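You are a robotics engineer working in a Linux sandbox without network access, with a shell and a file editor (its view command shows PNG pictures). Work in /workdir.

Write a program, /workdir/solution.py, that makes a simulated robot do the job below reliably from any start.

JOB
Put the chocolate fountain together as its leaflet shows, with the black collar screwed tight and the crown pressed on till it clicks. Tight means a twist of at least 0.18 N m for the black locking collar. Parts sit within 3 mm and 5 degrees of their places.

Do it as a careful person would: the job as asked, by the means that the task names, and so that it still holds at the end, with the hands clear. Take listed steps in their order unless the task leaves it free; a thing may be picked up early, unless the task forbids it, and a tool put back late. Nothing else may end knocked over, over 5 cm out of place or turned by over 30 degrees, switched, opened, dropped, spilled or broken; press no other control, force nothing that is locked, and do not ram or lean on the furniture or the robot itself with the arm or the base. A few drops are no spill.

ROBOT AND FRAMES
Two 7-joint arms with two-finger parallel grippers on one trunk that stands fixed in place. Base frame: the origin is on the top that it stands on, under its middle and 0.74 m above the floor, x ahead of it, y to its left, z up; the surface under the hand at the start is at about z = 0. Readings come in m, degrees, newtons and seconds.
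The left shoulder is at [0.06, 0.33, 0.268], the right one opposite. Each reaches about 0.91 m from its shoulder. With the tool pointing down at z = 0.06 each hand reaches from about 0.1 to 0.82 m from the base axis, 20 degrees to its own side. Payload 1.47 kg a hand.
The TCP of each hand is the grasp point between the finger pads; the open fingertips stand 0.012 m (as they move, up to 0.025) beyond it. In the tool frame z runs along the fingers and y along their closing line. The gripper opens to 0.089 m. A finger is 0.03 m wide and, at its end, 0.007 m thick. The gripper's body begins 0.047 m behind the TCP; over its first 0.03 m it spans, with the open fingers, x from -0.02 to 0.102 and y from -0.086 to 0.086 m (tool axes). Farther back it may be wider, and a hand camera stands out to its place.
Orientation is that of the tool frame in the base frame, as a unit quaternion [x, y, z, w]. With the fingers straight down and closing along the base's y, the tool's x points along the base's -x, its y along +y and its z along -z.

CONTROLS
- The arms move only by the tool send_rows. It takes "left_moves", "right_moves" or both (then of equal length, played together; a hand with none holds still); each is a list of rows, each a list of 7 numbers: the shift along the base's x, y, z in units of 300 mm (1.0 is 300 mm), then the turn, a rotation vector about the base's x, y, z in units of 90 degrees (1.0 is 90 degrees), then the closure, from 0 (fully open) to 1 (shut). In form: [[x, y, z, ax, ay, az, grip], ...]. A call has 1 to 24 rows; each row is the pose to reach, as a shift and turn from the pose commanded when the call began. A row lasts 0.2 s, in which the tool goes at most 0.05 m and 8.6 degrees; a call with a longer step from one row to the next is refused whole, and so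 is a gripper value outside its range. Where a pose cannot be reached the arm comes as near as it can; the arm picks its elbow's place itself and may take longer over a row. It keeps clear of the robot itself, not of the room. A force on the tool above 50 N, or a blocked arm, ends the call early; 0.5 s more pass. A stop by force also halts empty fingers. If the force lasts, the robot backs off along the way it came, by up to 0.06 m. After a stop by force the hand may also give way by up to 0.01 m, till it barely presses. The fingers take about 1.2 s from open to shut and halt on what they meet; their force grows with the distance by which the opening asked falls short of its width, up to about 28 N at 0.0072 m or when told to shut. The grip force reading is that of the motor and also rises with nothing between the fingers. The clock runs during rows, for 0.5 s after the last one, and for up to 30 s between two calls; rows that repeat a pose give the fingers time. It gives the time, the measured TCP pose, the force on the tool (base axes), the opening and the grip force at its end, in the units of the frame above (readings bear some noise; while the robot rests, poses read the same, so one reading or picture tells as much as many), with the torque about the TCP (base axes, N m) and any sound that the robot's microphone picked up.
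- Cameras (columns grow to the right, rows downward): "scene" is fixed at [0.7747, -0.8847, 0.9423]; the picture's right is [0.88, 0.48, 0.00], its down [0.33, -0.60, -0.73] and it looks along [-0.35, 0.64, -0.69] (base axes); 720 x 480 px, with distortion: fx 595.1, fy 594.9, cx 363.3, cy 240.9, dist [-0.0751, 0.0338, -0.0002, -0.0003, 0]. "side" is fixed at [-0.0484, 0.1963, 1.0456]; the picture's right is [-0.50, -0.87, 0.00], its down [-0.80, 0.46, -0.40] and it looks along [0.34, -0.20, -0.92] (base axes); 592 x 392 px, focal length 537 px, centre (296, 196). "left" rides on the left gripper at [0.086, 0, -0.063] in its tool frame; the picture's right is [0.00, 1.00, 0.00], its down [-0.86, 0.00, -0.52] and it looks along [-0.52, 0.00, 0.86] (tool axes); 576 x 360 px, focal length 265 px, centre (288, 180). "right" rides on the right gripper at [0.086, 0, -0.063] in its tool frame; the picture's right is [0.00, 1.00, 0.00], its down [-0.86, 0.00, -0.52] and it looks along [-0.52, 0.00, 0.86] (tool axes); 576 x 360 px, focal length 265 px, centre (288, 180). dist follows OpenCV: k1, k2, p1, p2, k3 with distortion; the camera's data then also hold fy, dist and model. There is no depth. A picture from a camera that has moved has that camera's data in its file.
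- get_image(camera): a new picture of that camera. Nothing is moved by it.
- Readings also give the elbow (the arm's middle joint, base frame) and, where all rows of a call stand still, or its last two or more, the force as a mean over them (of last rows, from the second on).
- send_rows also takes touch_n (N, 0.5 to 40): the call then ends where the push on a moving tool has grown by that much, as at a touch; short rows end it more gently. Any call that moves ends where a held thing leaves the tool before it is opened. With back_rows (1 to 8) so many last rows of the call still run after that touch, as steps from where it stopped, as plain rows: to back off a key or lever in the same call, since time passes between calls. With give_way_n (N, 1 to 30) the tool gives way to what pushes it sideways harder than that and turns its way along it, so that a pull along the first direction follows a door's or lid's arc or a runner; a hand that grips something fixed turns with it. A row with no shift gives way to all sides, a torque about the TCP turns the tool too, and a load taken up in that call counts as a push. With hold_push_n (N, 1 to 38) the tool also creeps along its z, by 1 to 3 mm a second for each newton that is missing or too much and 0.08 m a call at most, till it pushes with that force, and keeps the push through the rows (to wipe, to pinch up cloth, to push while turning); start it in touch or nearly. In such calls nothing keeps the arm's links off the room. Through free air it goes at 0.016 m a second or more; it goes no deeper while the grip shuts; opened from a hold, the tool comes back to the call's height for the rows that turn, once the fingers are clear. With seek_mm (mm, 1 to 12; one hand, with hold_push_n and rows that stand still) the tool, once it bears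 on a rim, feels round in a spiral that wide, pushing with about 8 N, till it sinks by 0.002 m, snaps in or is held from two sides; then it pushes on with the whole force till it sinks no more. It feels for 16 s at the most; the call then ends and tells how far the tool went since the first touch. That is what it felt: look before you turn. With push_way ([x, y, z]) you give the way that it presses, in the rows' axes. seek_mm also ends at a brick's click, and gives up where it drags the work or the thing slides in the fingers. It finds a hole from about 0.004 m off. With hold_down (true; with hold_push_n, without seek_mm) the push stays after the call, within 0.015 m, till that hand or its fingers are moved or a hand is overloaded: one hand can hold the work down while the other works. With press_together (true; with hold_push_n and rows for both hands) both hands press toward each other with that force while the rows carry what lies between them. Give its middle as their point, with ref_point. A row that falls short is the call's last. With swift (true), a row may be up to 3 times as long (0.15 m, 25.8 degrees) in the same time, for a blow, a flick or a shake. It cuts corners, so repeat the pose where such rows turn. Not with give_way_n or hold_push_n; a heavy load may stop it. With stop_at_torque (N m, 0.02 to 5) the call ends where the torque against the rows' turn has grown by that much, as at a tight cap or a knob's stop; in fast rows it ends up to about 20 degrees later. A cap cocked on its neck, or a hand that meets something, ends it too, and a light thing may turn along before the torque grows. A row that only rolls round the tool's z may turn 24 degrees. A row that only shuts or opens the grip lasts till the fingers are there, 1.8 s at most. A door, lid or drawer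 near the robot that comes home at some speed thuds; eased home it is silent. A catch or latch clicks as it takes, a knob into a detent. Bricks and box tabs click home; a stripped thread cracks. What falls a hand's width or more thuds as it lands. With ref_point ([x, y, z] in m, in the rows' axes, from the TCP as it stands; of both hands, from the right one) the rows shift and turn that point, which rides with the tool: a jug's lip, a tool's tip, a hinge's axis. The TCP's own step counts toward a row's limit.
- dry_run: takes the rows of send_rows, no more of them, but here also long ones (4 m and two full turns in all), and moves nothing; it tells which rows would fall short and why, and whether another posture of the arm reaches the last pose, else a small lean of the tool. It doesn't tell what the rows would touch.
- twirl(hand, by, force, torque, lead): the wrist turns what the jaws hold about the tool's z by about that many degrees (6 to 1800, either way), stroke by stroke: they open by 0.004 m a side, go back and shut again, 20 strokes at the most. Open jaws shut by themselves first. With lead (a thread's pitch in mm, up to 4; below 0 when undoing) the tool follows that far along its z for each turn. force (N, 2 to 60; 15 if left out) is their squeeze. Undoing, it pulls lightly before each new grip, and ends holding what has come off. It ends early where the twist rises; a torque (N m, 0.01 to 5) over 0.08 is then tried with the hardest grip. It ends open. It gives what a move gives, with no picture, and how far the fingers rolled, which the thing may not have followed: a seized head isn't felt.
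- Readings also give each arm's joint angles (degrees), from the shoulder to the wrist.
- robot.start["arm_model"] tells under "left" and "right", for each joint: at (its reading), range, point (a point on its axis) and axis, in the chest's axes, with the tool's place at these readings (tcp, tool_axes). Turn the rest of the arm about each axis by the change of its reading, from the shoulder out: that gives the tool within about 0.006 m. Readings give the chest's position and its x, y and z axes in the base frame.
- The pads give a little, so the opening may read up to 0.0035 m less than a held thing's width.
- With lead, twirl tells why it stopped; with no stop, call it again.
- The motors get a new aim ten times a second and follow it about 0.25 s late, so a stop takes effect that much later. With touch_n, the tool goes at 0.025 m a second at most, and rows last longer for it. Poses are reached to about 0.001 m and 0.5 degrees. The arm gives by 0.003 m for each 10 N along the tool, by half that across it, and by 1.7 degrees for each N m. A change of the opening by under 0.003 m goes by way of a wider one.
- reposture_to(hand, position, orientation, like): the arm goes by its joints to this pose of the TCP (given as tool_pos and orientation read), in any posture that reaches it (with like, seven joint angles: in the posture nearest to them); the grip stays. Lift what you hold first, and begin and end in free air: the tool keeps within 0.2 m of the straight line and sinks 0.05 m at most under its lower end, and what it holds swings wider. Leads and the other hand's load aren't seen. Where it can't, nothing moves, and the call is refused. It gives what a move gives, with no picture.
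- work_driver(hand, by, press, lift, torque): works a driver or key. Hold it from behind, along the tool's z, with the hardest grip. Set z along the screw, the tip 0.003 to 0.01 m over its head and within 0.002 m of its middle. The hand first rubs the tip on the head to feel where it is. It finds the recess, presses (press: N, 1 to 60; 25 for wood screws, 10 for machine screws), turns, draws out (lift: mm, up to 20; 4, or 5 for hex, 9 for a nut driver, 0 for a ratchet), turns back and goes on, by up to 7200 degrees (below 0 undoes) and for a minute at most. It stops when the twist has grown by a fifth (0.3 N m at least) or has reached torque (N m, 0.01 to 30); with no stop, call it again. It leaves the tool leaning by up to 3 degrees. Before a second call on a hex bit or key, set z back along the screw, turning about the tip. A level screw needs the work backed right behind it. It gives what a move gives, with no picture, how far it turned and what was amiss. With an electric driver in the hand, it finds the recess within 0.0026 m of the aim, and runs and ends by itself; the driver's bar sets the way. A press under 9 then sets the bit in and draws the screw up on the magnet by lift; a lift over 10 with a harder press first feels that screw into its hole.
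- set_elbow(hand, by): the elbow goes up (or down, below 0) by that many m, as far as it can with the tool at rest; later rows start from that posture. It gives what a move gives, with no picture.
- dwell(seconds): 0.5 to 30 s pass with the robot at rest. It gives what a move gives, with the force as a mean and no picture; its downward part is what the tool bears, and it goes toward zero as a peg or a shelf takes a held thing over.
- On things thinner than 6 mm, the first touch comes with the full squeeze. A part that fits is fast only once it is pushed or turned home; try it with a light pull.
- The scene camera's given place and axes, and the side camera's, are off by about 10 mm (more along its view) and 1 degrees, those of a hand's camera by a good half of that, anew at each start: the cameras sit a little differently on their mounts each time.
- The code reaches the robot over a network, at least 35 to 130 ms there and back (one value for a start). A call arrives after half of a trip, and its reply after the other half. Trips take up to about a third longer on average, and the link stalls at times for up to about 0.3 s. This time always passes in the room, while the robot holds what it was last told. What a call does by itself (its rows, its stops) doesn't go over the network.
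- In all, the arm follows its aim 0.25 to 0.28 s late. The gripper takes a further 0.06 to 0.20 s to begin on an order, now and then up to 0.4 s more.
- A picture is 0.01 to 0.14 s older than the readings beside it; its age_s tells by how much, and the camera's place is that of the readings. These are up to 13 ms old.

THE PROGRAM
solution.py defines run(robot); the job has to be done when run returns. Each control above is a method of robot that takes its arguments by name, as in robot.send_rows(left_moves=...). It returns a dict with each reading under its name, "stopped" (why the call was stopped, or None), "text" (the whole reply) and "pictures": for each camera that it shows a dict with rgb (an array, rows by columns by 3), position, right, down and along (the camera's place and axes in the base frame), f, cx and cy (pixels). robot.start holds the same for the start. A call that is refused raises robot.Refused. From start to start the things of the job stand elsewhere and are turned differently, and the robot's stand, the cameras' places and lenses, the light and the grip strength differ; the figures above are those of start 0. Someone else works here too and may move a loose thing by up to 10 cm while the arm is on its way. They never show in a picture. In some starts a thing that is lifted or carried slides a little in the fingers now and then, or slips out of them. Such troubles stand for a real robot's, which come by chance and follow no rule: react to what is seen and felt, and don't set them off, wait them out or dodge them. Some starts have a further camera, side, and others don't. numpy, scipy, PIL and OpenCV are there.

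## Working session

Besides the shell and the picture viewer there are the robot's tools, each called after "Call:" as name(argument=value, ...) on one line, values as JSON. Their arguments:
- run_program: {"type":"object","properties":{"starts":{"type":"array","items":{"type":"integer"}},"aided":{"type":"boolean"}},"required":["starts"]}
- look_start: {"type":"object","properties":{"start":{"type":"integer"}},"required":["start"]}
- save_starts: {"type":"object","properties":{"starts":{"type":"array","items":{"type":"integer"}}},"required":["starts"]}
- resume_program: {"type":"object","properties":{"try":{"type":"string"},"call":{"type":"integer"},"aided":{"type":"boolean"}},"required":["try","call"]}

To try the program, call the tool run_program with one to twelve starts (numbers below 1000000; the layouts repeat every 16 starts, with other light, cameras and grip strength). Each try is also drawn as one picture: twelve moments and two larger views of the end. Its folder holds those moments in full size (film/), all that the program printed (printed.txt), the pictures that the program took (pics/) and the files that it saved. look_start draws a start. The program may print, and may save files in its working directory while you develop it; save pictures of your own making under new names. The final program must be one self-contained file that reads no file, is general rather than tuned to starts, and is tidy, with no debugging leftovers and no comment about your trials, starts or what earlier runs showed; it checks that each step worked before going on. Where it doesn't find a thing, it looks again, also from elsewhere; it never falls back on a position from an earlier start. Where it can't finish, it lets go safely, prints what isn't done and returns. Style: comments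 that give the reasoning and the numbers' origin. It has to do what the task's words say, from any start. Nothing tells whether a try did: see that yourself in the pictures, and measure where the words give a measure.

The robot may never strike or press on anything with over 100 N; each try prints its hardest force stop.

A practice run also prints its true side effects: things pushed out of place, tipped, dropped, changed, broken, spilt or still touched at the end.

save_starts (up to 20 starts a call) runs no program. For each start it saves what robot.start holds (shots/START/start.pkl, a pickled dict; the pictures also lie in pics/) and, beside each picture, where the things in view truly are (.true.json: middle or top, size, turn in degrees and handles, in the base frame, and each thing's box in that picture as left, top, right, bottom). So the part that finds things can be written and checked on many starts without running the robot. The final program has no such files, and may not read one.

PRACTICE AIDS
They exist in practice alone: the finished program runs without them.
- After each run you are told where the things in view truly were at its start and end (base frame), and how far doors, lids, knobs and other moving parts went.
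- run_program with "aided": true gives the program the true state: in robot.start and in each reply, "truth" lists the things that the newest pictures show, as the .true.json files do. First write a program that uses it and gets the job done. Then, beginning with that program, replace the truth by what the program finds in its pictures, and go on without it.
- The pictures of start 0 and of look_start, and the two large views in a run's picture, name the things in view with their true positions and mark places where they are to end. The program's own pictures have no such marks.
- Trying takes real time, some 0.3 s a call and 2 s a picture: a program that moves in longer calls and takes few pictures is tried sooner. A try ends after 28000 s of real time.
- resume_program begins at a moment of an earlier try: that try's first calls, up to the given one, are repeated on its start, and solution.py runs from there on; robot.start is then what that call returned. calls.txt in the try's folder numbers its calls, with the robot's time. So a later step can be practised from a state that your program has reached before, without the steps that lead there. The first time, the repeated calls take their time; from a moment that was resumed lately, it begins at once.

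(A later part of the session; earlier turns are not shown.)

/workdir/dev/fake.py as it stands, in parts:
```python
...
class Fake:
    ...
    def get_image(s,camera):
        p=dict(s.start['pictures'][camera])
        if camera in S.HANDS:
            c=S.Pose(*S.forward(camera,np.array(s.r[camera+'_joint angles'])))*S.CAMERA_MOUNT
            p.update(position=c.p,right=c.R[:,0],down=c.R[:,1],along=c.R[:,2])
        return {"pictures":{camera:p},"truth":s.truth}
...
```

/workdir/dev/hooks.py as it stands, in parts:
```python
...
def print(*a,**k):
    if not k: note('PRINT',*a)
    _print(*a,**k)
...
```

Call:
run_program(starts=[148,149,150,151,152,153,154,155,156,157,158,159])

```text
start 148: the program ran to its end; ended at 657 s after 326 calls; force stops 0; side effects: none; picture: runs/050_start148/film.png
truly, at the start (base frame, m): red sealing ring middle [0.27, 0.127, 0.019], turned -90.0 degrees; steel chocolate basin middle [0.43, 0.202, 0.026], turned -90.0 degrees; cream auger middle [0.275, -0.108, 0.073], turned -90.0 degrees; stepped steel tower middle [0.074, -0.204, 0.021], turned 97.0 degrees; large steel tier middle [0.45, -0.173, 0.025], turned -90.0 degrees; medium steel tier middle [0.445, -0.326, 0.024], turned -90.0 degrees; small steel tier middle [0.227, -0.359, 0.023], turned -12.0 degrees; black locking collar middle [0.168, -0.025, 0.008], turned 27.0 degrees; brown crown cup middle [0.126, 0.157, 0.012], turned 73.0 degrees; chocolate fountain base middle [0.38, 0.002, 0.069], turned -90.0 degrees; teal fountain board middle [0.375, 0.002, 0.011], turned -90.0 degrees; chocolate fountain leaflet middle [0.644, 0.002, 0.133], turned -90.0 degrees
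truly, at the end (base frame, m): red sealing ring middle [0.385, 0.002, 0.087], turned -103.0 degrees; steel chocolate basin middle [0.385, 0.002, 0.106], turned -73.0 degrees; cream auger middle [0.385, 0.002, 0.173], turned -60.0 degrees; stepped steel tower middle [0.384, 0.003, 0.168], turned -25.0 degrees; large steel tier middle [0.384, 0.003, 0.138], turned -60.0 degrees; medium steel tier middle [0.384, 0.003, 0.177], turned -61.0 degrees; small steel tier middle [0.384, 0.003, 0.212], turned -101.0 degrees; black locking collar middle [0.385, 0.002, 0.1], turned 16.0 degrees; brown crown cup middle [0.384, 0.003, 0.243], turned 59.0 degrees
While fitting the medium tier: the medium tier is not where it was.
The fountain is put together: the collar is tight and the crown has clicked.

start 149: the program ran to its end; ended at 665 s after 324 calls; force stops 0; side effects: none; picture: runs/050_start149/film.png
truly, at the start (base frame, m): red sealing ring middle [0.27, 0.127, 0.019], turned -90.0 degrees; steel chocolate basin middle [0.43, 0.202, 0.026], turned -90.0 degrees; cream auger middle [0.275, -0.108, 0.073], turned -90.0 degrees; stepped steel tower middle [0.09, -0.206, 0.022], turned -90.0 degrees; large steel tier middle [0.45, -0.173, 0.025], turned -90.0 degrees; medium steel tier middle [0.445, -0.326, 0.024], turned -90.0 degrees; small steel tier middle [0.217, -0.331, 0.023], turned -30.0 degrees; black locking collar middle [0.156, 0.125, 0.008], turned -138.0 degrees; brown crown cup middle [0.217, 0.326, 0.021], turned 29.0 degrees; chocolate fountain base middle [0.38, 0.002, 0.069], turned -90.0 degrees; teal fountain board middle [0.375, 0.002, 0.011], turned -90.0 degrees; chocolate fountain leaflet middle [0.644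, 0.002, 0.133], turned -90.0 degrees
truly, at the end (base frame, m): red sealing ring middle [0.384, 0.002, 0.087], turned -122.0 degrees; steel chocolate basin middle [0.385, 0.003, 0.106], turned -108.0 degrees; cream auger middle [0.385, 0.001, 0.173], turned -75.0 degrees; stepped steel tower middle [0.384, 0.002, 0.168], turned 136.0 degrees; large steel tier middle [0.384, 0.002, 0.138], turned -76.0 degrees; medium steel tier middle [0.384, 0.002, 0.177], turned -75.0 degrees; small steel tier middle [0.384, 0.002, 0.212], turned -88.0 degrees; black locking collar middle [0.385, 0.002, 0.1], turned -136.0 degrees; brown crown cup middle [0.384, 0.002, 0.243], turned 90.0 degrees
While fitting the tower: the tower lies otherwise than it seemed.
The fountain is put together: the collar is tight and the crown has clicked.

start 150: the program ran to its end; ended at 610 s after 301 calls; force stops 0; side effects: none; picture: runs/050_start150/film.png
truly, at the start (base frame, m): red sealing ring middle [0.27, 0.177, 0.019], turned -90.0 degrees; steel chocolate basin middle [0.43, 0.252, 0.026], turned -90.0 degrees; cream auger middle [0.275, -0.058, 0.073], turned -90.0 degrees; stepped steel tower middle [0.106, -0.118, 0.022], turned -105.0 degrees; large steel tier middle [0.45, -0.123, 0.025], turned -90.0 degrees; medium steel tier middle [0.445, -0.276, 0.024], turned -90.0 degrees; small steel tier middle [0.197, -0.18, 0.021], turned -164.0 degrees; black locking collar middle [0.169, 0.104, 0.008], turned -47.0 degrees; brown crown cup middle [0.229, 0.401, 0.021], turned -145.0 degrees; chocolate fountain base middle [0.38, 0.052, 0.069], turned -90.0 degrees; teal fountain board middle [0.375, 0.052, 0.011], turned -90.0 degrees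; chocolate fountain leaflet middle [0.644, 0.052, 0.133], turned -90.0 degrees
truly, at the end (base frame, m): red sealing ring middle [0.385, 0.052, 0.087], turned -121.0 degrees; steel chocolate basin middle [0.386, 0.053, 0.106], turned -123.0 degrees; cream auger middle [0.386, 0.053, 0.173], turned -24.0 degrees; stepped steel tower middle [0.386, 0.053, 0.168], turned 3.0 degrees; large steel tier middle [0.386, 0.053, 0.138], turned -90.0 degrees; medium steel tier middle [0.386, 0.053, 0.177], turned -90.0 degrees; small steel tier middle [0.386, 0.053, 0.212], turned -151.0 degrees; black locking collar middle [0.385, 0.052, 0.1], turned -105.0 degrees; brown crown cup middle [0.386, 0.053, 0.243], turned -70.0 degrees
The fountain is put together: the collar is tight and the crown has clicked.

start 151: the program ran to its end; ended at 708 s after 352 calls; force stops 0; side effects: none; picture: runs/050_start151/film.png
truly, at the start (base frame, m): red sealing ring middle [0.27, 0.127, 0.019], turned -90.0 degrees; steel chocolate basin middle [0.43, 0.202, 0.026], turned -90.0 degrees; cream auger middle [0.275, -0.108, 0.073], turned -90.0 degrees; stepped steel tower middle [0.064, -0.172, 0.021], turned 97.0 degrees; large steel tier middle [0.45, -0.173, 0.025], turned -90.0 degrees; medium steel tier middle [0.445, -0.326, 0.024], turned -90.0 degrees; small steel tier middle [0.2, -0.281, 0.021], turned -26.0 degrees; black locking collar middle [0.179, 0.179, 0.008], turned -8.0 degrees; brown crown cup middle [0.224, 0.333, 0.021], turned -114.0 degrees; chocolate fountain base middle [0.38, 0.002, 0.069], turned -90.0 degrees; teal fountain board middle [0.375, 0.002, 0.011], turned -90.0 degrees; chocolate fountain leaflet middle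 [0.645, 0.016, 0.133], turned -90.0 degrees
truly, at the end (base frame, m): red sealing ring middle [0.385, 0.001, 0.087], turned -120.0 degrees; steel chocolate basin middle [0.385, 0.003, 0.106], turned -90.0 degrees; cream auger middle [0.385, 0.003, 0.173], turned -75.0 degrees; stepped steel tower middle [0.386, 0.003, 0.168], turned -54.0 degrees; large steel tier middle [0.386, 0.002, 0.138], turned -74.0 degrees; medium steel tier middle [0.386, 0.003, 0.177], turned -74.0 degrees; small steel tier middle [0.385, 0.003, 0.212], turned -25.0 degrees; black locking collar middle [0.385, 0.002, 0.1], turned 54.0 degrees; brown crown cup middle [0.386, 0.003, 0.243], turned -175.0 degrees
While fitting the collar: the fingers closed to 0 mm on the collar.
The fountain is put together: the collar is tight and the crown has clicked.

start 152: the program ran to its end; ended at 661 s after 329 calls; force stops 0; side effects: none; picture: runs/050_start152/film.png
truly, at the start (base frame, m): red sealing ring middle [0.27, 0.177, 0.019], turned -90.0 degrees; steel chocolate basin middle [0.43, 0.252, 0.026], turned -90.0 degrees; cream auger middle [0.275, -0.058, 0.073], turned -90.0 degrees; stepped steel tower middle [0.071, -0.163, 0.022], turned -94.0 degrees; large steel tier middle [0.45, -0.123, 0.025], turned -90.0 degrees; medium steel tier middle [0.445, -0.276, 0.024], turned -90.0 degrees; small steel tier middle [0.218, -0.307, 0.023], turned 55.0 degrees; black locking collar middle [0.2, 0.393, 0.013], turned -168.0 degrees; brown crown cup middle [0.2, 0.293, 0.018], turned -90.0 degrees; chocolate fountain base middle [0.38, 0.052, 0.069], turned -90.0 degrees; teal fountain board middle [0.375, 0.052, 0.011], turned -90.0 degrees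; chocolate fountain leaflet middle [0.644, 0.052, 0.133], turned -90.0 degrees
truly, at the end (base frame, m): red sealing ring middle [0.385, 0.051, 0.087], turned -92.0 degrees; steel chocolate basin middle [0.386, 0.053, 0.106], turned -106.0 degrees; cream auger middle [0.385, 0.052, 0.173], turned -135.0 degrees; stepped steel tower middle [0.385, 0.053, 0.168], turned 176.0 degrees; large steel tier middle [0.385, 0.054, 0.138], turned -75.0 degrees; medium steel tier middle [0.385, 0.053, 0.177], turned -90.0 degrees; small steel tier middle [0.385, 0.053, 0.212], turned -7.0 degrees; black locking collar middle [0.385, 0.052, 0.1], turned -106.0 degrees; brown crown cup middle [0.385, 0.053, 0.243], turned -91.0 degrees
While fitting the tower: the left arm was stopped on its way: stopped (left hand): the arm was blocked; the commanded pose is now the measured one.
The fountain is put together: the collar is tight and the crown has clicked.

start 153: the program ran to its end; ended at 601 s after 296 calls; force stops 0; side effects: none; picture: runs/050_start153/film.png
truly, at the start (base frame, m): red sealing ring middle [0.27, 0.127, 0.019], turned -90.0 degrees; steel chocolate basin middle [0.43, 0.202, 0.026], turned -90.0 degrees; cream auger middle [0.275, -0.108, 0.073], turned -90.0 degrees; stepped steel tower middle [0.109, -0.118, 0.022], turned -102.0 degrees; large steel tier middle [0.45, -0.173, 0.025], turned -90.0 degrees; medium steel tier middle [0.445, -0.326, 0.024], turned -90.0 degrees; small steel tier middle [0.189, -0.071, 0.02], turned -69.0 degrees; black locking collar middle [0.184, 0.144, 0.008], turned -130.0 degrees; brown crown cup middle [0.213, 0.299, 0.021], turned 124.0 degrees; chocolate fountain base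 middle [0.38, 0.002, 0.069], turned -90.0 degrees; teal fountain board middle [0.375, 0.002, 0.011], turned -90.0 degrees; chocolate fountain leaflet middle [0.644, 0.002, 0.133], turned -90.0 degrees
truly, at the end (base frame, m): red sealing ring middle [0.385, 0.002, 0.087], turned -102.0 degrees; steel chocolate basin middle [0.385, 0.003, 0.106], turned -91.0 degrees; cream auger middle [0.386, 0.002, 0.173], turned -58.0 degrees; stepped steel tower middle [0.386, 0.001, 0.168], turned 11.0 degrees; large steel tier middle [0.386, 0.002, 0.138], turned -60.0 degrees; medium steel tier middle [0.386, 0.001, 0.177], turned -90.0 degrees; small steel tier middle [0.386, 0.002, 0.212], turned 113.0 degrees; black locking collar middle [0.385, 0.002, 0.1], turned -161.0 degrees; brown crown cup middle [0.386, 0.001, 0.243], turned 102.0 degrees
The fountain is put together: the collar is tight and the crown has clicked.

start 154: the program ran to its end; ended at 662 s after 332 calls; force stops 0; side effects: none; picture: runs/050_start154/film.png
truly, at the start (base frame, m): red sealing ring middle [0.27, 0.127, 0.019], turned -90.0 degrees; steel chocolate basin middle [0.43, 0.202, 0.026], turned -90.0 degrees; cream auger middle [0.275, -0.108, 0.073], turned -90.0 degrees; stepped steel tower middle [0.233, -0.217, 0.084], turned -115.0 degrees; large steel tier middle [0.45, -0.173, 0.025], turned -90.0 degrees; medium steel tier middle [0.445, -0.326, 0.024], turned -90.0 degrees; small steel tier middle [0.215, -0.36, 0.023], turned -134.0 degrees; black locking collar middle [0.143, 0.047, 0.008], turned 5.0 degrees; brown crown cup middle [0.234, 0.352, 0.021], turned -148.0 degrees; chocolate fountain base middle [0.38, 0.002, 0.069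], turned -90.0 degrees; teal fountain board middle [0.375, 0.002, 0.011], turned -90.0 degrees; chocolate fountain leaflet middle [0.644, 0.002, 0.133], turned -90.0 degrees
truly, at the end (base frame, m): red sealing ring middle [0.384, 0.002, 0.087], turned -106.0 degrees; steel chocolate basin middle [0.385, 0.003, 0.106], turned -90.0 degrees; cream auger middle [0.385, 0.003, 0.173], turned -60.0 degrees; stepped steel tower middle [0.385, 0.003, 0.168], turned -145.0 degrees; large steel tier middle [0.385, 0.003, 0.138], turned -75.0 degrees; medium steel tier middle [0.385, 0.003, 0.177], turned -61.0 degrees; small steel tier middle [0.385, 0.003, 0.212], turned -163.0 degrees; black locking collar middle [0.385, 0.002, 0.1], turned -61.0 degrees; brown crown cup middle [0.385, 0.003, 0.243], turned -104.0 degrees
While fitting the collar: the collar is not where it was.
The fountain is put together: the collar is tight and the crown has clicked.

start 155: the program ran to its end; ended at 663 s after 331 calls; force stops 0; side effects: none; picture: runs/050_start155/film.png
truly, at the start (base frame, m): red sealing ring middle [0.27, 0.077, 0.019], turned -90.0 degrees; steel chocolate basin middle [0.43, 0.152, 0.026], turned -90.0 degrees; cream auger middle [0.275, -0.158, 0.073], turned -90.0 degrees; stepped steel tower middle [0.252, -0.38, 0.084], turned -126.0 degrees; large steel tier middle [0.45, -0.223, 0.025], turned -90.0 degrees; medium steel tier middle [0.445, -0.376, 0.024], turned -90.0 degrees; small steel tier middle [0.181, -0.057, 0.019], turned 171.0 degrees; black locking collar middle [0.123, 0.106, 0.008], turned -63.0 degrees; brown crown cup middle [0.196, 0.253, 0.017], turned 3.0 degrees; chocolate fountain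 base middle [0.38, -0.048, 0.069], turned -90.0 degrees; teal fountain board middle [0.375, -0.048, 0.011], turned -90.0 degrees; chocolate fountain leaflet middle [0.644, -0.048, 0.133], turned -90.0 degrees
truly, at the end (base frame, m): red sealing ring middle [0.385, -0.047, 0.087], turned -106.0 degrees; steel chocolate basin middle [0.385, -0.047, 0.106], turned -91.0 degrees; cream auger middle [0.385, -0.047, 0.173], turned -58.0 degrees; stepped steel tower middle [0.384, -0.048, 0.168], turned -37.0 degrees; large steel tier middle [0.384, -0.047, 0.138], turned -91.0 degrees; medium steel tier middle [0.384, -0.048, 0.177], turned -46.0 degrees; small steel tier middle [0.384, -0.048, 0.212], turned -101.0 degrees; black locking collar middle [0.385, -0.048, 0.1], turned -77.0 degrees; brown crown cup middle [0.384, -0.048, 0.243], turned 77.0 degrees
While fitting the collar: the fingers closed to 0 mm on the collar.
The fountain is put together: the collar is tight and the crown has clicked.

start 156: the program ran to its end; ended at 652 s after 313 calls; force stops 0; side effects: none; picture: runs/050_start156/film.png
truly, at the start (base frame, m): red sealing ring middle [0.27, 0.127, 0.019], turned -90.0 degrees; steel chocolate basin middle [0.43, 0.202, 0.026], turned -90.0 degrees; cream auger middle [0.275, -0.108, 0.073], turned -90.0 degrees; stepped steel tower middle [0.078, -0.073, 0.021], turned 83.0 degrees; large steel tier middle [0.45, -0.173, 0.025], turned -90.0 degrees; medium steel tier middle [0.445, -0.326, 0.024], turned -90.0 degrees; small steel tier middle [0.197, -0.281, 0.021], turned 66.0 degrees; black locking collar middle [0.166, -0.017, 0.008], turned -95.0 degrees; brown crown cup middle [0.219, 0.238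, 0.021], turned -22.0 degrees; chocolate fountain base middle [0.38, 0.002, 0.069], turned -90.0 degrees; teal fountain board middle [0.375, 0.002, 0.011], turned -90.0 degrees; chocolate fountain leaflet middle [0.645, 0.03, 0.133], turned -90.0 degrees
truly, at the end (base frame, m): red sealing ring middle [0.385, 0.002, 0.087], turned -120.0 degrees; steel chocolate basin middle [0.385, 0.003, 0.106], turned -91.0 degrees; cream auger middle [0.385, 0.002, 0.173], turned -46.0 degrees; stepped steel tower middle [0.384, 0.003, 0.168], turned 86.0 degrees; large steel tier middle [0.385, 0.003, 0.138], turned -75.0 degrees; medium steel tier middle [0.384, 0.002, 0.177], turned -75.0 degrees; small steel tier middle [0.384, 0.002, 0.212], turned 65.0 degrees; black locking collar middle [0.385, 0.002, 0.1], turned -107.0 degrees; brown crown cup middle [0.384, 0.003, 0.243], turned -37.0 degrees
The fountain is put together: the collar is tight and the crown has clicked.

start 157: the program ran to its end; ended at 680 s after 352 calls; force stops 0; side effects: none; picture: runs/050_start157/film.png
truly, at the start (base frame, m): red sealing ring middle [0.27, 0.127, 0.019], turned -90.0 degrees; steel chocolate basin middle [0.43, 0.202, 0.026], turned -90.0 degrees; cream auger middle [0.275, -0.108, 0.073], turned -90.0 degrees; stepped steel tower middle [0.066, -0.183, 0.022], turned 96.0 degrees; large steel tier middle [0.45, -0.173, 0.025], turned -90.0 degrees; medium steel tier middle [0.445, -0.326, 0.024], turned -90.0 degrees; small steel tier middle [0.234, -0.319, 0.023], turned 167.0 degrees; black locking collar middle [0.245, 0.23, 0.017], turned -49.0 degrees; brown crown cup middle [0.239, 0.369, 0.021], turned 2.0 degrees; chocolate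 fountain base middle [0.38, 0.002, 0.069], turned -90.0 degrees; teal fountain board middle [0.375, 0.002, 0.011], turned -90.0 degrees; chocolate fountain leaflet middle [0.644, 0.002, 0.133], turned -90.0 degrees
truly, at the end (base frame, m): red sealing ring middle [0.384, 0.002, 0.087], turned -133.0 degrees; steel chocolate basin middle [0.385, 0.003, 0.106], turned -94.0 degrees; cream auger middle [0.385, 0.002, 0.173], turned -62.0 degrees; stepped steel tower middle [0.385, 0.001, 0.168], turned -110.0 degrees; large steel tier middle [0.385, 0.001, 0.138], turned -75.0 degrees; medium steel tier middle [0.385, 0.001, 0.177], turned -60.0 degrees; small steel tier middle [0.385, 0.001, 0.212], turned 93.0 degrees; black locking collar middle [0.385, 0.002, 0.1], turned -131.0 degrees; brown crown cup middle [0.385, 0.001, 0.243], turned 47.0 degrees
While fitting the collar: the fingers closed to 0 mm on the collar.
While fitting the collar: the part slipped out of the fingers.
The fountain is put together: the collar is tight and the crown has clicked.

start 158: the program ran to its end; ended at 643 s after 331 calls; force stops 0; side effects: none; picture: runs/050_start158/film.png
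truly, at the start (base frame, m): red sealing ring middle [0.22, 0.177, 0.019], turned -90.0 degrees; steel chocolate basin middle [0.38, 0.252, 0.026], turned -90.0 degrees; cream auger middle [0.225, -0.058, 0.073], turned -90.0 degrees; stepped steel tower middle [0.033, -0.141, 0.021], turned 94.0 degrees; large steel tier middle [0.4, -0.123, 0.025], turned -90.0 degrees; medium steel tier middle [0.395, -0.276, 0.024], turned -90.0 degrees; small steel tier middle [0.185, -0.287, 0.023], turned -62.0 degrees; black locking collar middle [0.109, 0.066, 0.008], turned -151.0 degrees; brown crown cup middle [0.151, 0.254, 0.019], turned 83.0 degrees; chocolate fountain base middle [0.33, 0.052, 0.069], turned -90.0 degrees; chocolate fountain leaflet middle [0.599, 0.047, 0.133], turned -90.0 degrees; teal fountain board middle [0.325, 0.052, 0.011], turned -90.0 degrees
truly, at the end (base frame, m): red sealing ring middle [0.335, 0.051, 0.087], turned -105.0 degrees; steel chocolate basin middle [0.335, 0.052, 0.106], turned -105.0 degrees; cream auger middle [0.336, 0.052, 0.173], turned -75.0 degrees; stepped steel tower middle [0.335, 0.051, 0.168], turned -54.0 degrees; large steel tier middle [0.335, 0.051, 0.138], turned -76.0 degrees; medium steel tier middle [0.335, 0.051, 0.177], turned -60.0 degrees; small steel tier middle [0.335, 0.051, 0.212], turned -167.0 degrees; black locking collar middle [0.335, 0.052, 0.1], turned 151.0 degrees; brown crown cup middle [0.335, 0.051, 0.243], turned 9.0 degrees
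The fountain is put together: the collar is tight and the crown has clicked.

start 159: the program ran to its end; ended at 598 s after 295 calls; force stops 0; side effects: none; picture: runs/050_start159/film.png
truly, at the start (base frame, m): red sealing ring middle [0.27, 0.077, 0.019], turned -90.0 degrees; steel chocolate basin middle [0.43, 0.152, 0.026], turned -90.0 degrees; cream auger middle [0.275, -0.158, 0.073], turned -90.0 degrees; stepped steel tower middle [0.221, -0.245, 0.084], turned -20.0 degrees; large steel tier middle [0.45, -0.223, 0.025], turned -90.0 degrees; medium steel tier middle [0.445, -0.376, 0.024], turned -90.0 degrees; small steel tier middle [0.238, -0.375, 0.023], turned -175.0 degrees; black locking collar middle [0.155, -0.133, 0.008], turned -34.0 degrees; brown crown cup middle [0.172, 0.056, 0.012], turned -83.0 degrees; chocolate fountain base middle [0.38, -0.048, 0.069], turned -90.0 degrees; chocolate fountain leaflet middle [0.644, -0.048, 0.133], turned -90.0 degrees; teal fountain board middle [0.375, -0.048, 0.011], turned -90.0 degrees
truly, at the end (base frame, m): red sealing ring middle [0.384, -0.047, 0.087], turned -122.0 degrees; steel chocolate basin middle [0.384, -0.048, 0.106], turned -91.0 degrees; cream auger middle [0.385, -0.047, 0.173], turned -59.0 degrees; stepped steel tower middle [0.383, -0.047, 0.168], turned -63.0 degrees; large steel tier middle [0.383, -0.047, 0.138], turned -60.0 degrees; medium steel tier middle [0.383, -0.047, 0.177], turned -63.0 degrees; small steel tier middle [0.383, -0.047, 0.212], turned 130.0 degrees; black locking collar middle [0.385, -0.048, 0.1], turned -17.0 degrees; brown crown cup middle [0.383, -0.047, 0.243], turned -105.0 degrees
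The fountain is put together: the collar is tight and the crown has clicked.
```

```bash
cd /workdir; cat dev/cl.sh; grep -n -i "block" runs/050_start152/calls.txt | cut -c1-400; head -5 runs/050_start152/calls.txt | cut -c1-300; cat runs/050_start152/printed.txt; ls runs/050_start152 runs/050_start152/film; ls runs/050_start152/pics | grep png | tr '\n' ' '
```

```text
#!/bin/bash
# cl.sh RUN from to  (robot seconds)
awk -v a=$2 -v b=$3 '$2>a && $2<b' runs/$1/calls.txt | tr '\n' ';' | sed 's/send_rows/sr/g; s/reposture_to/rp/g; s/get_image/IMG/g; s/ s / /g'; echo
1 1.8 s reposture_to
2 3.4 s reposture_to
3 5.1 s reposture_to
4 6.6 s reposture_to
5 8.0 s reposture_to
While fitting the tower: the left arm was stopped on its way: stopped (left hand): the arm was blocked; the commanded pose is now the measured one.
The fountain is put together: the collar is tight and the crown has clicked.
runs/050_start152:
calls.txt
film
film.png
pics
printed.txt
solution.py

runs/050_start152/film:
00_0s.png
01_22s.png
02_45s.png
03_79s.png
04_103s.png
05_134s.png
06_168s.png
07_210s.png
08_337s.png
09_442s.png
10_554s.png
11_661s.png
000_left.png 000_right.png 000_scene.png 000_side.png 008_left.png 014_left.png 016_left.png 023_right.png 026_right.png 029_right.png 033_right.png 035_right.png 039_right.png 044_left.png 049_left.png 053_left.png 060_right.png 068_right.png 078_right.png 089_right.png 096_left.png 102_left.png 105_left.png 107_left.png 109_left.png 117_left.png 124_right.png 133_right.png 143_right.png 149_right.png 167_right.png 173_left.png 182_left.png 186_right.png 195_left.png 209_left.png 229_left.png 240_right.png 251_right.png 255_left.png 265_right.png 271_right.png 280_right.png 289_right.png 295_right.png 303_right.png 317_right.png 322_left.png 332_left.png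 343_left.png 351_right.png 359_right.png 363_left.png 372_right.png 
```

View /workdir/runs/050_start152/film.png

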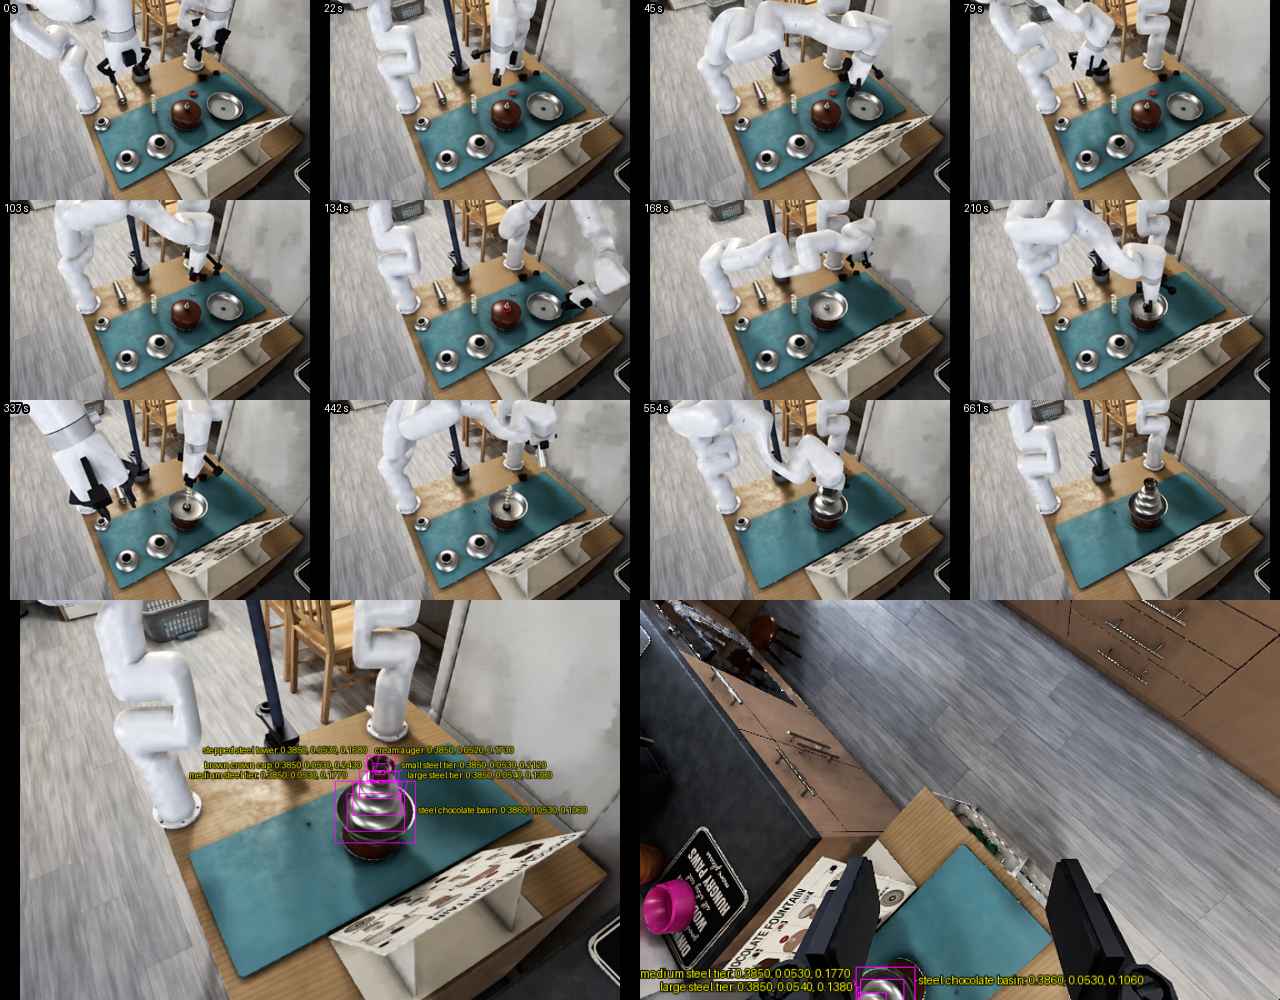

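```bash
cd /workdir; dev/cl.sh 050_start152 325 480; cat dev/probe.py; grep -l "was blocked" runs/*/log.txt runs/*/printed.txt | tr '\n' ' '; grep -h "was blocked" runs/0[34]*/log.txt | cut -c1-260
```

```text
144 326.3 sr;145 327.5 sr;146 329.1 rp;147 330.5 rp;148 333.0 sr;149 335.0 sr;150 335.4 IMG;151 337.4 rp;152 339.1 rp;153 339.5 IMG;154 340.9 rp;155 342.8 sr;156 343.9 sr;157 347.0 sr;158 348.6 sr;159 351.3 sr;160 352.7 sr;161 354.3 sr;162 354.6 IMG;163 356.3 rp;164 357.7 rp;165 364.8 rp;166 366.4 rp;167 367.9 rp;168 371.6 rp;169 373.4 rp;170 374.8 rp;171 376.2 rp;172 377.2 rp;173 378.5 sr;174 378.9 IMG;175 380.3 sr;176 382.3 sr;177 383.9 sr;178 385.1 sr;179 390.8 rp;180 392.3 rp;181 393.7 rp;182 394.9 sr;183 397.7 rp;184 399.1 rp;185 400.6 rp;186 401.5 rp;187 402.5 rp;188 403.9 rp;189 405.6 rp;190 408.9 sr;191 410.3 sr;192 411.7 sr;193 412.1 IMG;194 413.9 rp;195 415.5 rp;196 417.0 rp;197 418.5 rp;198 419.9 rp;199 426.3 rp;200 428.8 rp;201 430.5 rp;202 432.8 sr;203 433.1 IMG;204 434.6 sr;205 436.6 sr;206 438.1 sr;207 439.4 sr;208 440.9 rp;209 442.3 rp;210 444.8 rp;211 447.3 sr;212 449.3 sr;213 449.7 IMG;214 451.4 rp;215 452.9 rp;216 454.4 rp;217 454.7 IMG;218 456.3 rp;219 458.7 sr;220 459.9 sr;221 465.3 sr;222 470.6 sr;223 472.0 sr;224 473.4 sr;225 474.6 sr;226 474.9 IMG;227 476.5 rp;228 478.8 rp;
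import numpy as np, json
def show(r):
    print({k:v for k,v in r.items() if k not in('pictures','text','truth','arm_model') and not k.startswith('chest') and 'joint' not in k and 'elbow' not in k})
def truth(r):
    t=r.get('truth') or [];t=t['things'] if isinstance(t,dict) else t
    print('; '.join('%s %s t%s'%(x['name'].split()[-1],x['centre'],x.get('tilt')) for x in t))
def run(robot):
    show(robot.start);print(robot.start.get('text','')[:600])
    for c in ('scene','side','left','right'):
        try: r=robot.get_image(camera=c)
        except robot.Refused: continue
        if c=='scene': truth(r)
runs/002_start0/printed.txt runs/006_start0/printed.txt runs/007_start0/printed.txt runs/050_start152/printed.txt 
```

```bash
cd /workdir; cat src/b_arm.py src/e_room.py
```

```text
# ------------------------------------------------------------------------------------- the arms
# The right arm as robot.start["arm_model"] gives it, turned back to all joints at zero: its axes
# run z, y, z, y, z, y, z. The left arm is its mirror image.

SHOULDER = np.array([0.06, -0.33, 0.268])
UPPER_ARM = np.array([0.0525, 0.0, 0.293])
FOREARM = np.array([-0.0775, 0.0, 0.3425])
WRIST = np.array([-0.076, 0.0, 0.2468])
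MIRROR = {"right": np.array([1.0, 1.0, 1.0]), "left": np.array([1.0, -1.0, 1.0])}
TOOL_AT_ZERO = np.diag([-1.0, -1.0, 1.0])
# Plans keep to elbow-up postures well inside the joints' ranges. There the arm cannot meet itself,
# so the robot has no reason to swap a planned posture for another one far away.
JOINT_LOW = np.array([-70.0, -70, -100, 30, -125, -70, -167])
JOINT_HIGH = np.array([150.0, 95, 100, 158, 125, 150, 167])

# The links' shells as capsules (from, to, radius; mm in each link's frame), as pictures show them.
LINK_SHELLS = (
    [((0, 0, 0), (0, 30, 0), 50)],
    [((0, 85, 0), (0, 80, 130), 46), ((0, 40, 140), (0, 0, 150), 47), ((0, 0, 190), (0, 0, 190), 47)],
    [((15, 0, 230), (52, 15, 293), 48), ((52, -20, 293), (52, -20, 293), 47)],
    [((0, -78, 0), (-77, -75, 107), 45), ((-77, -35, 112), (-77, 0, 117), 45),
     ((-77, 0, 150), (-77, 0, 177), 44)],
    [((0, 0, -130), (0, -10, -115), 44), ((0, -45, -85), (0, -62, -35), 33), ((0, -55, 0), (0, -20, 0), 42)],
    [((0, 10, 0), (-76, 0, 0), 48), ((-76, 0, 35), (-76, 0, 90), 48)],
)
# The gripper's body, the box on its back, and the camera on its stalk (mm, tool frame).
HAND_SHELLS = [((0, -28, -69), (0, 28, -69), 26), ((0, -22, -95), (0, 22, -95), 33),
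               ((0, -10, -130), (0, 10, -130), 41), ((-45, 0, -92), (-45, 0, -108), 21),
               ((45, 0, -117), (80, 0, -92), 9), ((94, 0, -83), (94, 0, -83), 21)]
FULL_GAP = 0.089
CAMERA_MOUNT = Pose((0.086, 0.0, -0.063), rot_y(-31.15) @ rot_z(90.0))


def balls(capsules):
    """Rows (x, y, z, radius) in m of balls strung along capsules given in mm."""
    rows = [[*centre, radius] for a, b, radius in capsules
            for centre in np.linspace(a, b, int(np.ceil(np.linalg.norm(np.subtract(a, b)) / radius)) + 1)]
    return np.array(rows) / 1000


LINK_BALLS = [balls(shells) for shells in LINK_SHELLS]
LINK_OF_BALL = np.concatenate([[i] * len(b) for i, b in enumerate(LINK_BALLS)])
LINK_RADII = np.concatenate(LINK_BALLS)[:, 3]


def fingertip(gap):
    """How far the fingertips stand beyond the TCP: they swing on links of 55 mm, 12 mm when open."""
    sideways = 0.0355 - (FULL_GAP - gap) / 2
    return 0.012 + np.sqrt(0.055 ** 2 - sideways ** 2) - 0.042


@functools.lru_cache(maxsize=64)
def hand_balls(gap):
    """The gripper as balls in the tool frame, with the fingers this far apart."""
    tip, inner = 1000 * fingertip(gap), 500 * gap
    knuckle = (52 + 0.38 * 1000 * gap - 5, -38 - 0.3 * 1000 * gap)
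    capsules = list(HAND_SHELLS)
    for side in (1, -1):
        for back, thick in ((3.5, 3.5), (9, 3.5), (17, 6), (27, 6), (37, 6)):
            y, x = side * (inner + thick), 16 - thick
            capsules.append(((-x, y, tip - back), (x, y, tip - back), thick))
        capsules.append(((0, side * (inner + 12), tip - 48), (0, side * knuckle[0], knuckle[1]), 12))
    return balls(capsules)


def link_frames(q):
    """Axes and origins of the right arm's seven links for joint angles q (any leading shape)."""
    q = np.asarray(q, float)
    axes = [rot_z(q[..., 0])]
    for j in range(1, 7):
        axes.append(axes[-1] @ (rot_y if j % 2 else rot_z)(q[..., j]))
    shoulder = np.broadcast_to(SHOULDER, q.shape[:-1] + (3,))
    elbow = shoulder + axes[2] @ UPPER_ARM
    wrist = elbow + axes[3] @ FOREARM
    return axes, [shoulder, shoulder, shoulder, elbow, wrist, wrist, wrist + axes[5] @ WRIST]


def mirrored(hand, p, R):
    m = MIRROR[hand]
    return p * m, R * m * m[:, None]


def forward(hand, q):
    """Place and axes of the tool."""
    axes, origins = link_frames(q)
    return mirrored(hand, origins[6], axes[6] @ TOOL_AT_ZERO)


def arm_centres(hand, q):
    axes, origins = link_frames(q)
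    return np.concatenate([origins[i][..., None, :] + b[:, :3] @ np.swapaxes(axes[i], -1, -2)
                           for i, b in enumerate(LINK_BALLS)], -2) * MIRROR[hand]


def joint_distance(a, b):
    """How far apart postures are, in degrees; the wrist's joints swing less and so count less."""
    return np.linalg.norm((a - b) * [1, 1, 1, 1, 0.7, 0.7, 0.4], axis=-1)


def postures(hand, tools):
    """Joint angles that put the tool at these poses, and which pose each set belongs to.

    There is a set for every 4 degrees of the last joint. That joint fixes the wrist point, whose
    distance from the shoulder fixes the elbow, and the forearm must stand square to the wrist's hinge.
    """
    which, q7 = (v.ravel() for v in np.meshgrid(np.arange(len(tools)), np.arange(-164.0, 165.0, 4.0)))
    p, R = mirrored(hand, np.array([t.p for t in tools])[which], np.array([t.R for t in tools])[which])
    R6 = R @ TOOL_AT_ZERO @ rot_z(-q7)
    reach, hinge = p - R6 @ WRIST - SHOULDER, R6[:, :, 1]
    a, b = np.linalg.norm(UPPER_ARM), np.linalg.norm(FOREARM)
    found = []
    with np.errstate(invalid="ignore", divide="ignore"):
        bend = np.arccos(((reach ** 2).sum(1) - a * a - b * b) / (2 * a * b))
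        q4 = np.degrees(bend + np.arctan2(UPPER_ARM[0], UPPER_ARM[2]) - np.arctan2(FOREARM[0], FOREARM[2]))
        in_forearm = rot_y(-q4) @ UPPER_ARM + FOREARM
        flat = reach - (reach * hinge).sum(1, keepdims=True) * hinge
        cosine = in_forearm[:, 2:] / np.linalg.norm(flat, axis=1, keepdims=True)
        for elbow_side in (1, -1):
            z = cosine * unit(flat) + elbow_side * np.sqrt(1 - cosine ** 2) * np.cross(hinge, unit(flat))
            x = (reach - in_forearm[:, 2:] * z) / in_forearm[:, :1]
            R4 = np.stack([x, np.cross(z, x), z], -1)
            R3, rest = R4 @ rot_y(-q4), np.swapaxes(R4, 1, 2) @ R6
            for s in (1, -1):
                q1, q2, q3, q5, q6 = np.degrees([
                    np.arctan2(s * R3[:, 1, 2], s * R3[:, 0, 2]), s * np.arccos(R3[:, 2, 2]),
                    np.arctan2(s * R3[:, 2, 1], -s * R3[:, 2, 0]),
                    np.arctan2(-rest[:, 0, 1], rest[:, 1, 1]), np.arctan2(-rest[:, 2, 0], rest[:, 2, 2])])
                found.append(np.stack([q1, q2, q3, q4, q5, q6, q7], 1))
        found = np.concatenate(found)
        within = ((found > JOINT_LOW) & (found < JOINT_HIGH)).all(1)
    return found[within], np.tile(which, 4)[within]


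def follow(hand, q, tool):
    """The postures on a straight way to this pose with the least joint motion, as rows are played.

    None if the way leaves the joints' ranges or crosses a singular posture.
    """
    p, R = mirrored(hand, tool.p, tool.R)
    p0, R0 = forward("right", q)
    twist = twist_between(R0, R)
    steps = int(max(np.linalg.norm(p - p0) / 0.012, np.linalg.norm(twist) / 0.08)) + 1
    way = [np.array(q, float)]
    for share in np.arange(1, steps + 1) / steps:
        q, aim = way[-1], turn(twist * share) @ R0
        for _ in range(2):
            axes, origins = link_frames(q)
            hinges = np.array([axes[j][:, 1 if j % 2 else 2] for j in range(7)])
            jacobian = np.hstack([np.cross(hinges, origins[6] - np.array(origins)), hinges]).T
            miss = np.r_[p0 + (p - p0) * share - origins[6], twist_between(axes[6] @ TOOL_AT_ZERO, aim)]
            q = q + np.degrees(np.linalg.pinv(jacobian) @ miss)
        if np.abs(q - way[-1]).max() > 14 or (q < JOINT_LOW - 5).any() or (q > JOINT_HIGH + 3).any():
            return None
        way.append(q)
    return np.array(way)



# ------------------------------------------------------------------------------------- the room

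BOARD_HALF, BOARD_TOP = np.array([0.165, 0.4]), 0.009
# From the board's middle: the leaflet's foot is 0.17 m ahead and the fridge's side 0.5 m to the left.
# The fridge's door stands out from that side, from 0.22 m ahead.
LEAFLET_FOOT, FRIDGE_SIDE, FRIDGE_DOOR = 0.17, 0.5, (0.22, 0.44)
TABLE_LOW, TABLE_HIGH = np.array([-0.42, -0.425]), np.array([0.37, 0.425])
# The camera mast between the arms, and the arms' feet, as capsules (from, to, radius).
STAND = [((0, 0, -0.05), (0, 0, 0.03), 0.052), ((0.02, 0, 0.07), (-0.09, 0, 0.07), 0.037),
         ((-0.01, 0, 0.07), (-0.2, 0, 0.8), 0.028)]
FEET = [((0.06, y, -0.05), (0.06, y, top), radius)
        for y in (-0.33, 0.33) for top, radius in ((0.22, 0.052), (-0.02, 0.072))]
# Round the feet, the robot itself keeps the hands out of these; dry_run shows it to within 2 mm.
KEEP_OUT = [((0.077, 0.329 * side, 0.057), (0.06, 0.34 * side, 0.2), 0.07) for side in (1, -1)]
FIXED_BALLS = balls([(np.multiply(a, 1000), np.multiply(b, 1000), 1000 * r - 5) for a, b, r in STAND + FEET[::2]])
FLANGES = [rot_z(np.arange(0.0, 360, 20)) @ [radius, 0, 0.005] + [x, y, 0]
           for x, y, radius in ((0.06, -0.33, 0.068), (0.06, 0.33, 0.068), (0, 0, 0.05))]
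LINK_PADDING = 0.012  # the links' shells are known less well than the hand


def capsule_distance(points, capsules):
    distances = []
    for a, b, radius in capsules:
        way = np.subtract(b, a)
        along = np.clip((points - a) @ way / (way @ way), 0, 1)
        distances.append(np.linalg.norm(points - a - along[..., None] * way, axis=-1) - radius)
    return np.min(distances, 0)


def box_distance(beyond):
    """Signed distance from a box, given how far points lie beyond each pair of its faces."""
    return np.linalg.norm(np.maximum(beyond, 0), axis=-1) + np.minimum(beyond.max(-1), 0)


class Room:
    """The board's middle and the poses of the parts that are not in a hand."""

    def __init__(self, board):
        self.board, self.parts = np.array(board, float), {}
        self.mounted = ["base"]  # the parts that make up the fountain so far, all on one axis
        self.unknown = 0.0  # up to this height things may stand that have not been found
        self.suspects = []  # (name, pose) of where a part that is being looked for might be

    def floor(self, points):
        """Height of the board or the table under these points."""
        return BOARD_TOP * (np.abs(points[..., :2] - self.board) < BOARD_HALF).all(-1)

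    def is_open(self, points, margin):
        """Which points lie this far inside the table's free area, before the leaflet and clear of the robot."""
        low, high = self.board + TABLE_LOW + margin, self.board + [LEAFLET_FOOT + margin, TABLE_HIGH[1]] - margin
        return (((points[..., :2] > low) & (points[..., :2] < high)).all(-1)
                & (capsule_distance(points * [1, 1, 0], STAND + FEET) > margin - 0.005))

    def without(self, *names):
        return [(name, pose) for name, pose in self.parts.items() if name not in names]

    def ground(self):
        """Points all over the table on which a part could rest, the fountain's top included."""
        ground = ColourMap.area(self.board + TABLE_LOW, self.board + TABLE_HIGH)
        ground[..., 2] = self.floor(ground)
        for name, reach, height in (("base", 0.06, 0.073), ("basin", 0.08, self.basin_level())):
            if name in self.parts:
                pose = self.parts[name]
                ground[np.linalg.norm((ground - pose.p)[..., :2], axis=-1) < reach, 2] = pose.p[2] + height
        return ground

    def basin_level(self):
        """How high over the basin's foot a part can lie in it: the large tier leaves only a slot of 2 cm."""
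        return 0.028 if "large tier" in self.mounted else 0.003

    def sunk(self, name, pose):
        """How deep a part at this pose would be sunk into the table, the board or the basin."""
        points = pose.to_world(SHAPES[name].cover[:, :3])
        depths = self.floor(points) - points[:, 2]
        if "basin" in self.mounted:
            x, y, z = self.parts["basin"].to_local(points).T
            depths = np.where((np.hypot(x, y) < 0.08) & (z > 0), self.basin_level() - z, depths)
        return np.percentile(depths, 90)  # the board's edge is known only to a few mm

    def leaflet(self):
        """Points over the leaflet's face, and along the back of its stand, 0.2 m behind its foot."""
        section = [(0.405 * z, z) for z in np.linspace(0, 0.27, 6)] + [(0.2, 0)]
        return np.array([[*self.board + [LEAFLET_FOOT + x, y], z]
                         for y in np.linspace(-0.24, 0.24, 9) for x, z in section])

    def distances(self, points, skip=()):
        """From each point to each obstacle in turn (first axis)."""
        x, y, z = np.moveaxis(points - [*self.board, 0], -1, 0)
        board = box_distance(np.stack([np.abs(x) - BOARD_HALF[0], np.abs(y) - BOARD_HALF[1], z - BOARD_TOP], -1))
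        # The leaflet leans back by 22 degrees; it is 0.42 wide, 0.265 high and up to 0.03 off the middle.
        leaflet = box_distance(np.stack([0.375 * z - 0.927 * (x - LEAFLET_FOOT), np.abs(y) - 0.24, z - 0.27], -1))
        fridge = np.minimum(FRIDGE_SIDE - y, box_distance(FRIDGE_DOOR - np.stack([x, y], -1)))
        found = [np.minimum(z - self.unknown, board), fridge, leaflet, capsule_distance(points, STAND),
                 np.minimum(0.42 - x, points[..., 0] + 0.2)]  # cupboards ahead, chairs behind
        parts = self.without(*skip) + self.suspects
        return found + [BULKS[name].distance(pose.to_local(points)) for name, pose in parts]
```

```bash
cd /workdir; cmp solution.py dev/final_1312.py && cat > solution.py <<'EOF'
import numpy as np
from PIL import Image
def run(robot):
    print(robot.start.get('text','')[:1500])
    for c in ('scene','side','left','right'):
        try: r=robot.get_image(camera=c)
        except robot.Refused: continue
EOF
```

```text
(no output)
```

Call:
resume_program(try="050_start152", call=181)

```text
start 152: the program ran to its end; ended at 394 s after 4 calls; force stops 0; side effects: choc tower is still touched; picture: runs/051_start152/film.png
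truly, at the start (base frame, m): red sealing ring middle [0.27, 0.177, 0.019], turned -90.0 degrees; steel chocolate basin middle [0.43, 0.252, 0.026], turned -90.0 degrees; cream auger middle [0.275, -0.058, 0.073], turned -90.0 degrees; stepped steel tower middle [0.071, -0.163, 0.022], turned -94.0 degrees; large steel tier middle [0.45, -0.123, 0.025], turned -90.0 degrees; medium steel tier middle [0.445, -0.276, 0.024], turned -90.0 degrees; small steel tier middle [0.218, -0.307, 0.023], turned 55.0 degrees; black locking collar middle [0.2, 0.393, 0.013], turned -168.0 degrees; brown crown cup middle [0.2, 0.293, 0.018], turned -90.0 degrees; chocolate fountain base middle [0.38, 0.052, 0.069], turned -90.0 degrees; teal fountain board middle [0.375, 0.052, 0.011], turned -90.0 degrees; chocolate fountain leaflet middle [0.644, 0.052, 0.133], turned -90.0 degrees
truly, at the end (base frame, m): steel chocolate basin middle [0.386, 0.053, 0.106], turned -106.0 degrees; cream auger middle [0.386, 0.052, 0.173], turned -135.0 degrees; stepped steel tower middle [0.183, 0.293, 0.31], turned 18.0 degrees; large steel tier middle [0.45, -0.123, 0.025], turned -90.0 degrees; medium steel tier middle [0.445, -0.276, 0.024], turned -90.0 degrees; small steel tier middle [0.218, -0.307, 0.023], turned 55.0 degrees; black locking collar middle [0.385, 0.052, 0.1], turned -106.0 degrees; brown crown cup middle [0.2, 0.293, 0.018], turned -90.0 degrees; chocolate fountain base middle [0.38, 0.052, 0.069], turned -90.0 degrees; teal fountain board middle [0.375, 0.052, 0.011], turned -90.0 degrees
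clock: 393.7
left_tool_pos: [0.1977, 0.2737, 0.2903]
left_orientation: [-0.572, 0.292, 0.204, 0.739]
left_wrist_force: [5.2, -2.0, -5.1]
left_wrist_torque: [-0.01, -0.03, -0.01]
left_finger_gap: 0.0365
left_grasp_force: 24.1
left_joint angles: [115.3, 0.5, -37.5, 145.9, -31.2, 130.1, 30.3]
left_elbow: [0.0696, 0.2726, 0.5589]
right_tool_pos: [0.4028, -0.4901, 0.7002]
right_orientation: [0.756, -0.558, 0.335, -0.07]
right_wrist_force: [0.2, -0.2, 0.0]
right_wrist_torque: [-0.01, 0.0, -0.01]
right_finger_gap: 0.0511
right_grasp_force: 0.0
right_joint angles: [-25.3, -20.2, 0.0, 70.3, 0.3, 89.8, 47.8]
right_elbow: [0.0135, -0.3067, 0.5585]
the left upper arm leant on something, up to 41 N
chest position: [0.0001, 0.0, 0.268]
chest axes: [[1.0, 0.0, 0.0], [0.0, 1.0, 0.0], [0.0, 0.0, 1.0]]
stops so far: 1
stopped (left hand): the arm was blocked; the commanded pose is now the measured one
```

```bash
cd /workdir; cp dev/final_1312.py solution.py; cat runs/051_start152/printed.txt; ls runs/051_start152/pics | tail -12
```

```text
clock: 393.7
left_tool_pos: [0.1977, 0.2737, 0.2903]
left_orientation: [-0.572, 0.292, 0.204, 0.739]
left_wrist_force: [5.2, -2.0, -5.1]
left_wrist_torque: [-0.01, -0.03, -0.01]
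left_finger_gap: 0.0365
left_grasp_force: 24.1
left_joint angles: [115.3, 0.5, -37.5, 145.9, -31.2, 130.1, 30.3]
left_elbow: [0.0696, 0.2726, 0.5589]
right_tool_pos: [0.4028, -0.4901, 0.7002]
right_orientation: [0.756, -0.558, 0.335, -0.07]
right_wrist_force: [0.2, -0.2, 0.0]
right_wrist_torque: [-0.01, 0.0, -0.01]
right_finger_gap: 0.0511
right_grasp_force: 0.0
right_joint angles: [-25.3, -20.2, 0.0, 70.3, 0.3, 89.8, 47.8]
right_elbow: [0.0135, -0.3067, 0.5585]
the left upper arm leant on something, up to 41 N
chest position: [0.0001, 0.0, 0.268]
chest axes: [[1.0, 0.0, 0.0], [0.0, 1.0, 0.0], [0.0, 0.0, 1.0]]
stops so far: 1
stopped (left hand): the arm was blocked; the commanded pose is now the measured one
218_scene.json
218_scene.png
219_side.json
219_side.png
220_left.json
220_left.png
221_right.json
221_right.png
```

```bash
cd /workdir; python3 -c "
from PIL import Image
ims=[Image.open('runs/051_start152/pics/'+n) for n in ('218_scene.png','219_side.png','220_left.png','221_right.png')]
W=Image.new('RGB',(1320,860))
for im,p in zip(ims,((0,0),(720,0),(0,490),(720,490))): W.paste(im,p)
W.save('dev/v.png')"
```

```text
(no output)
```

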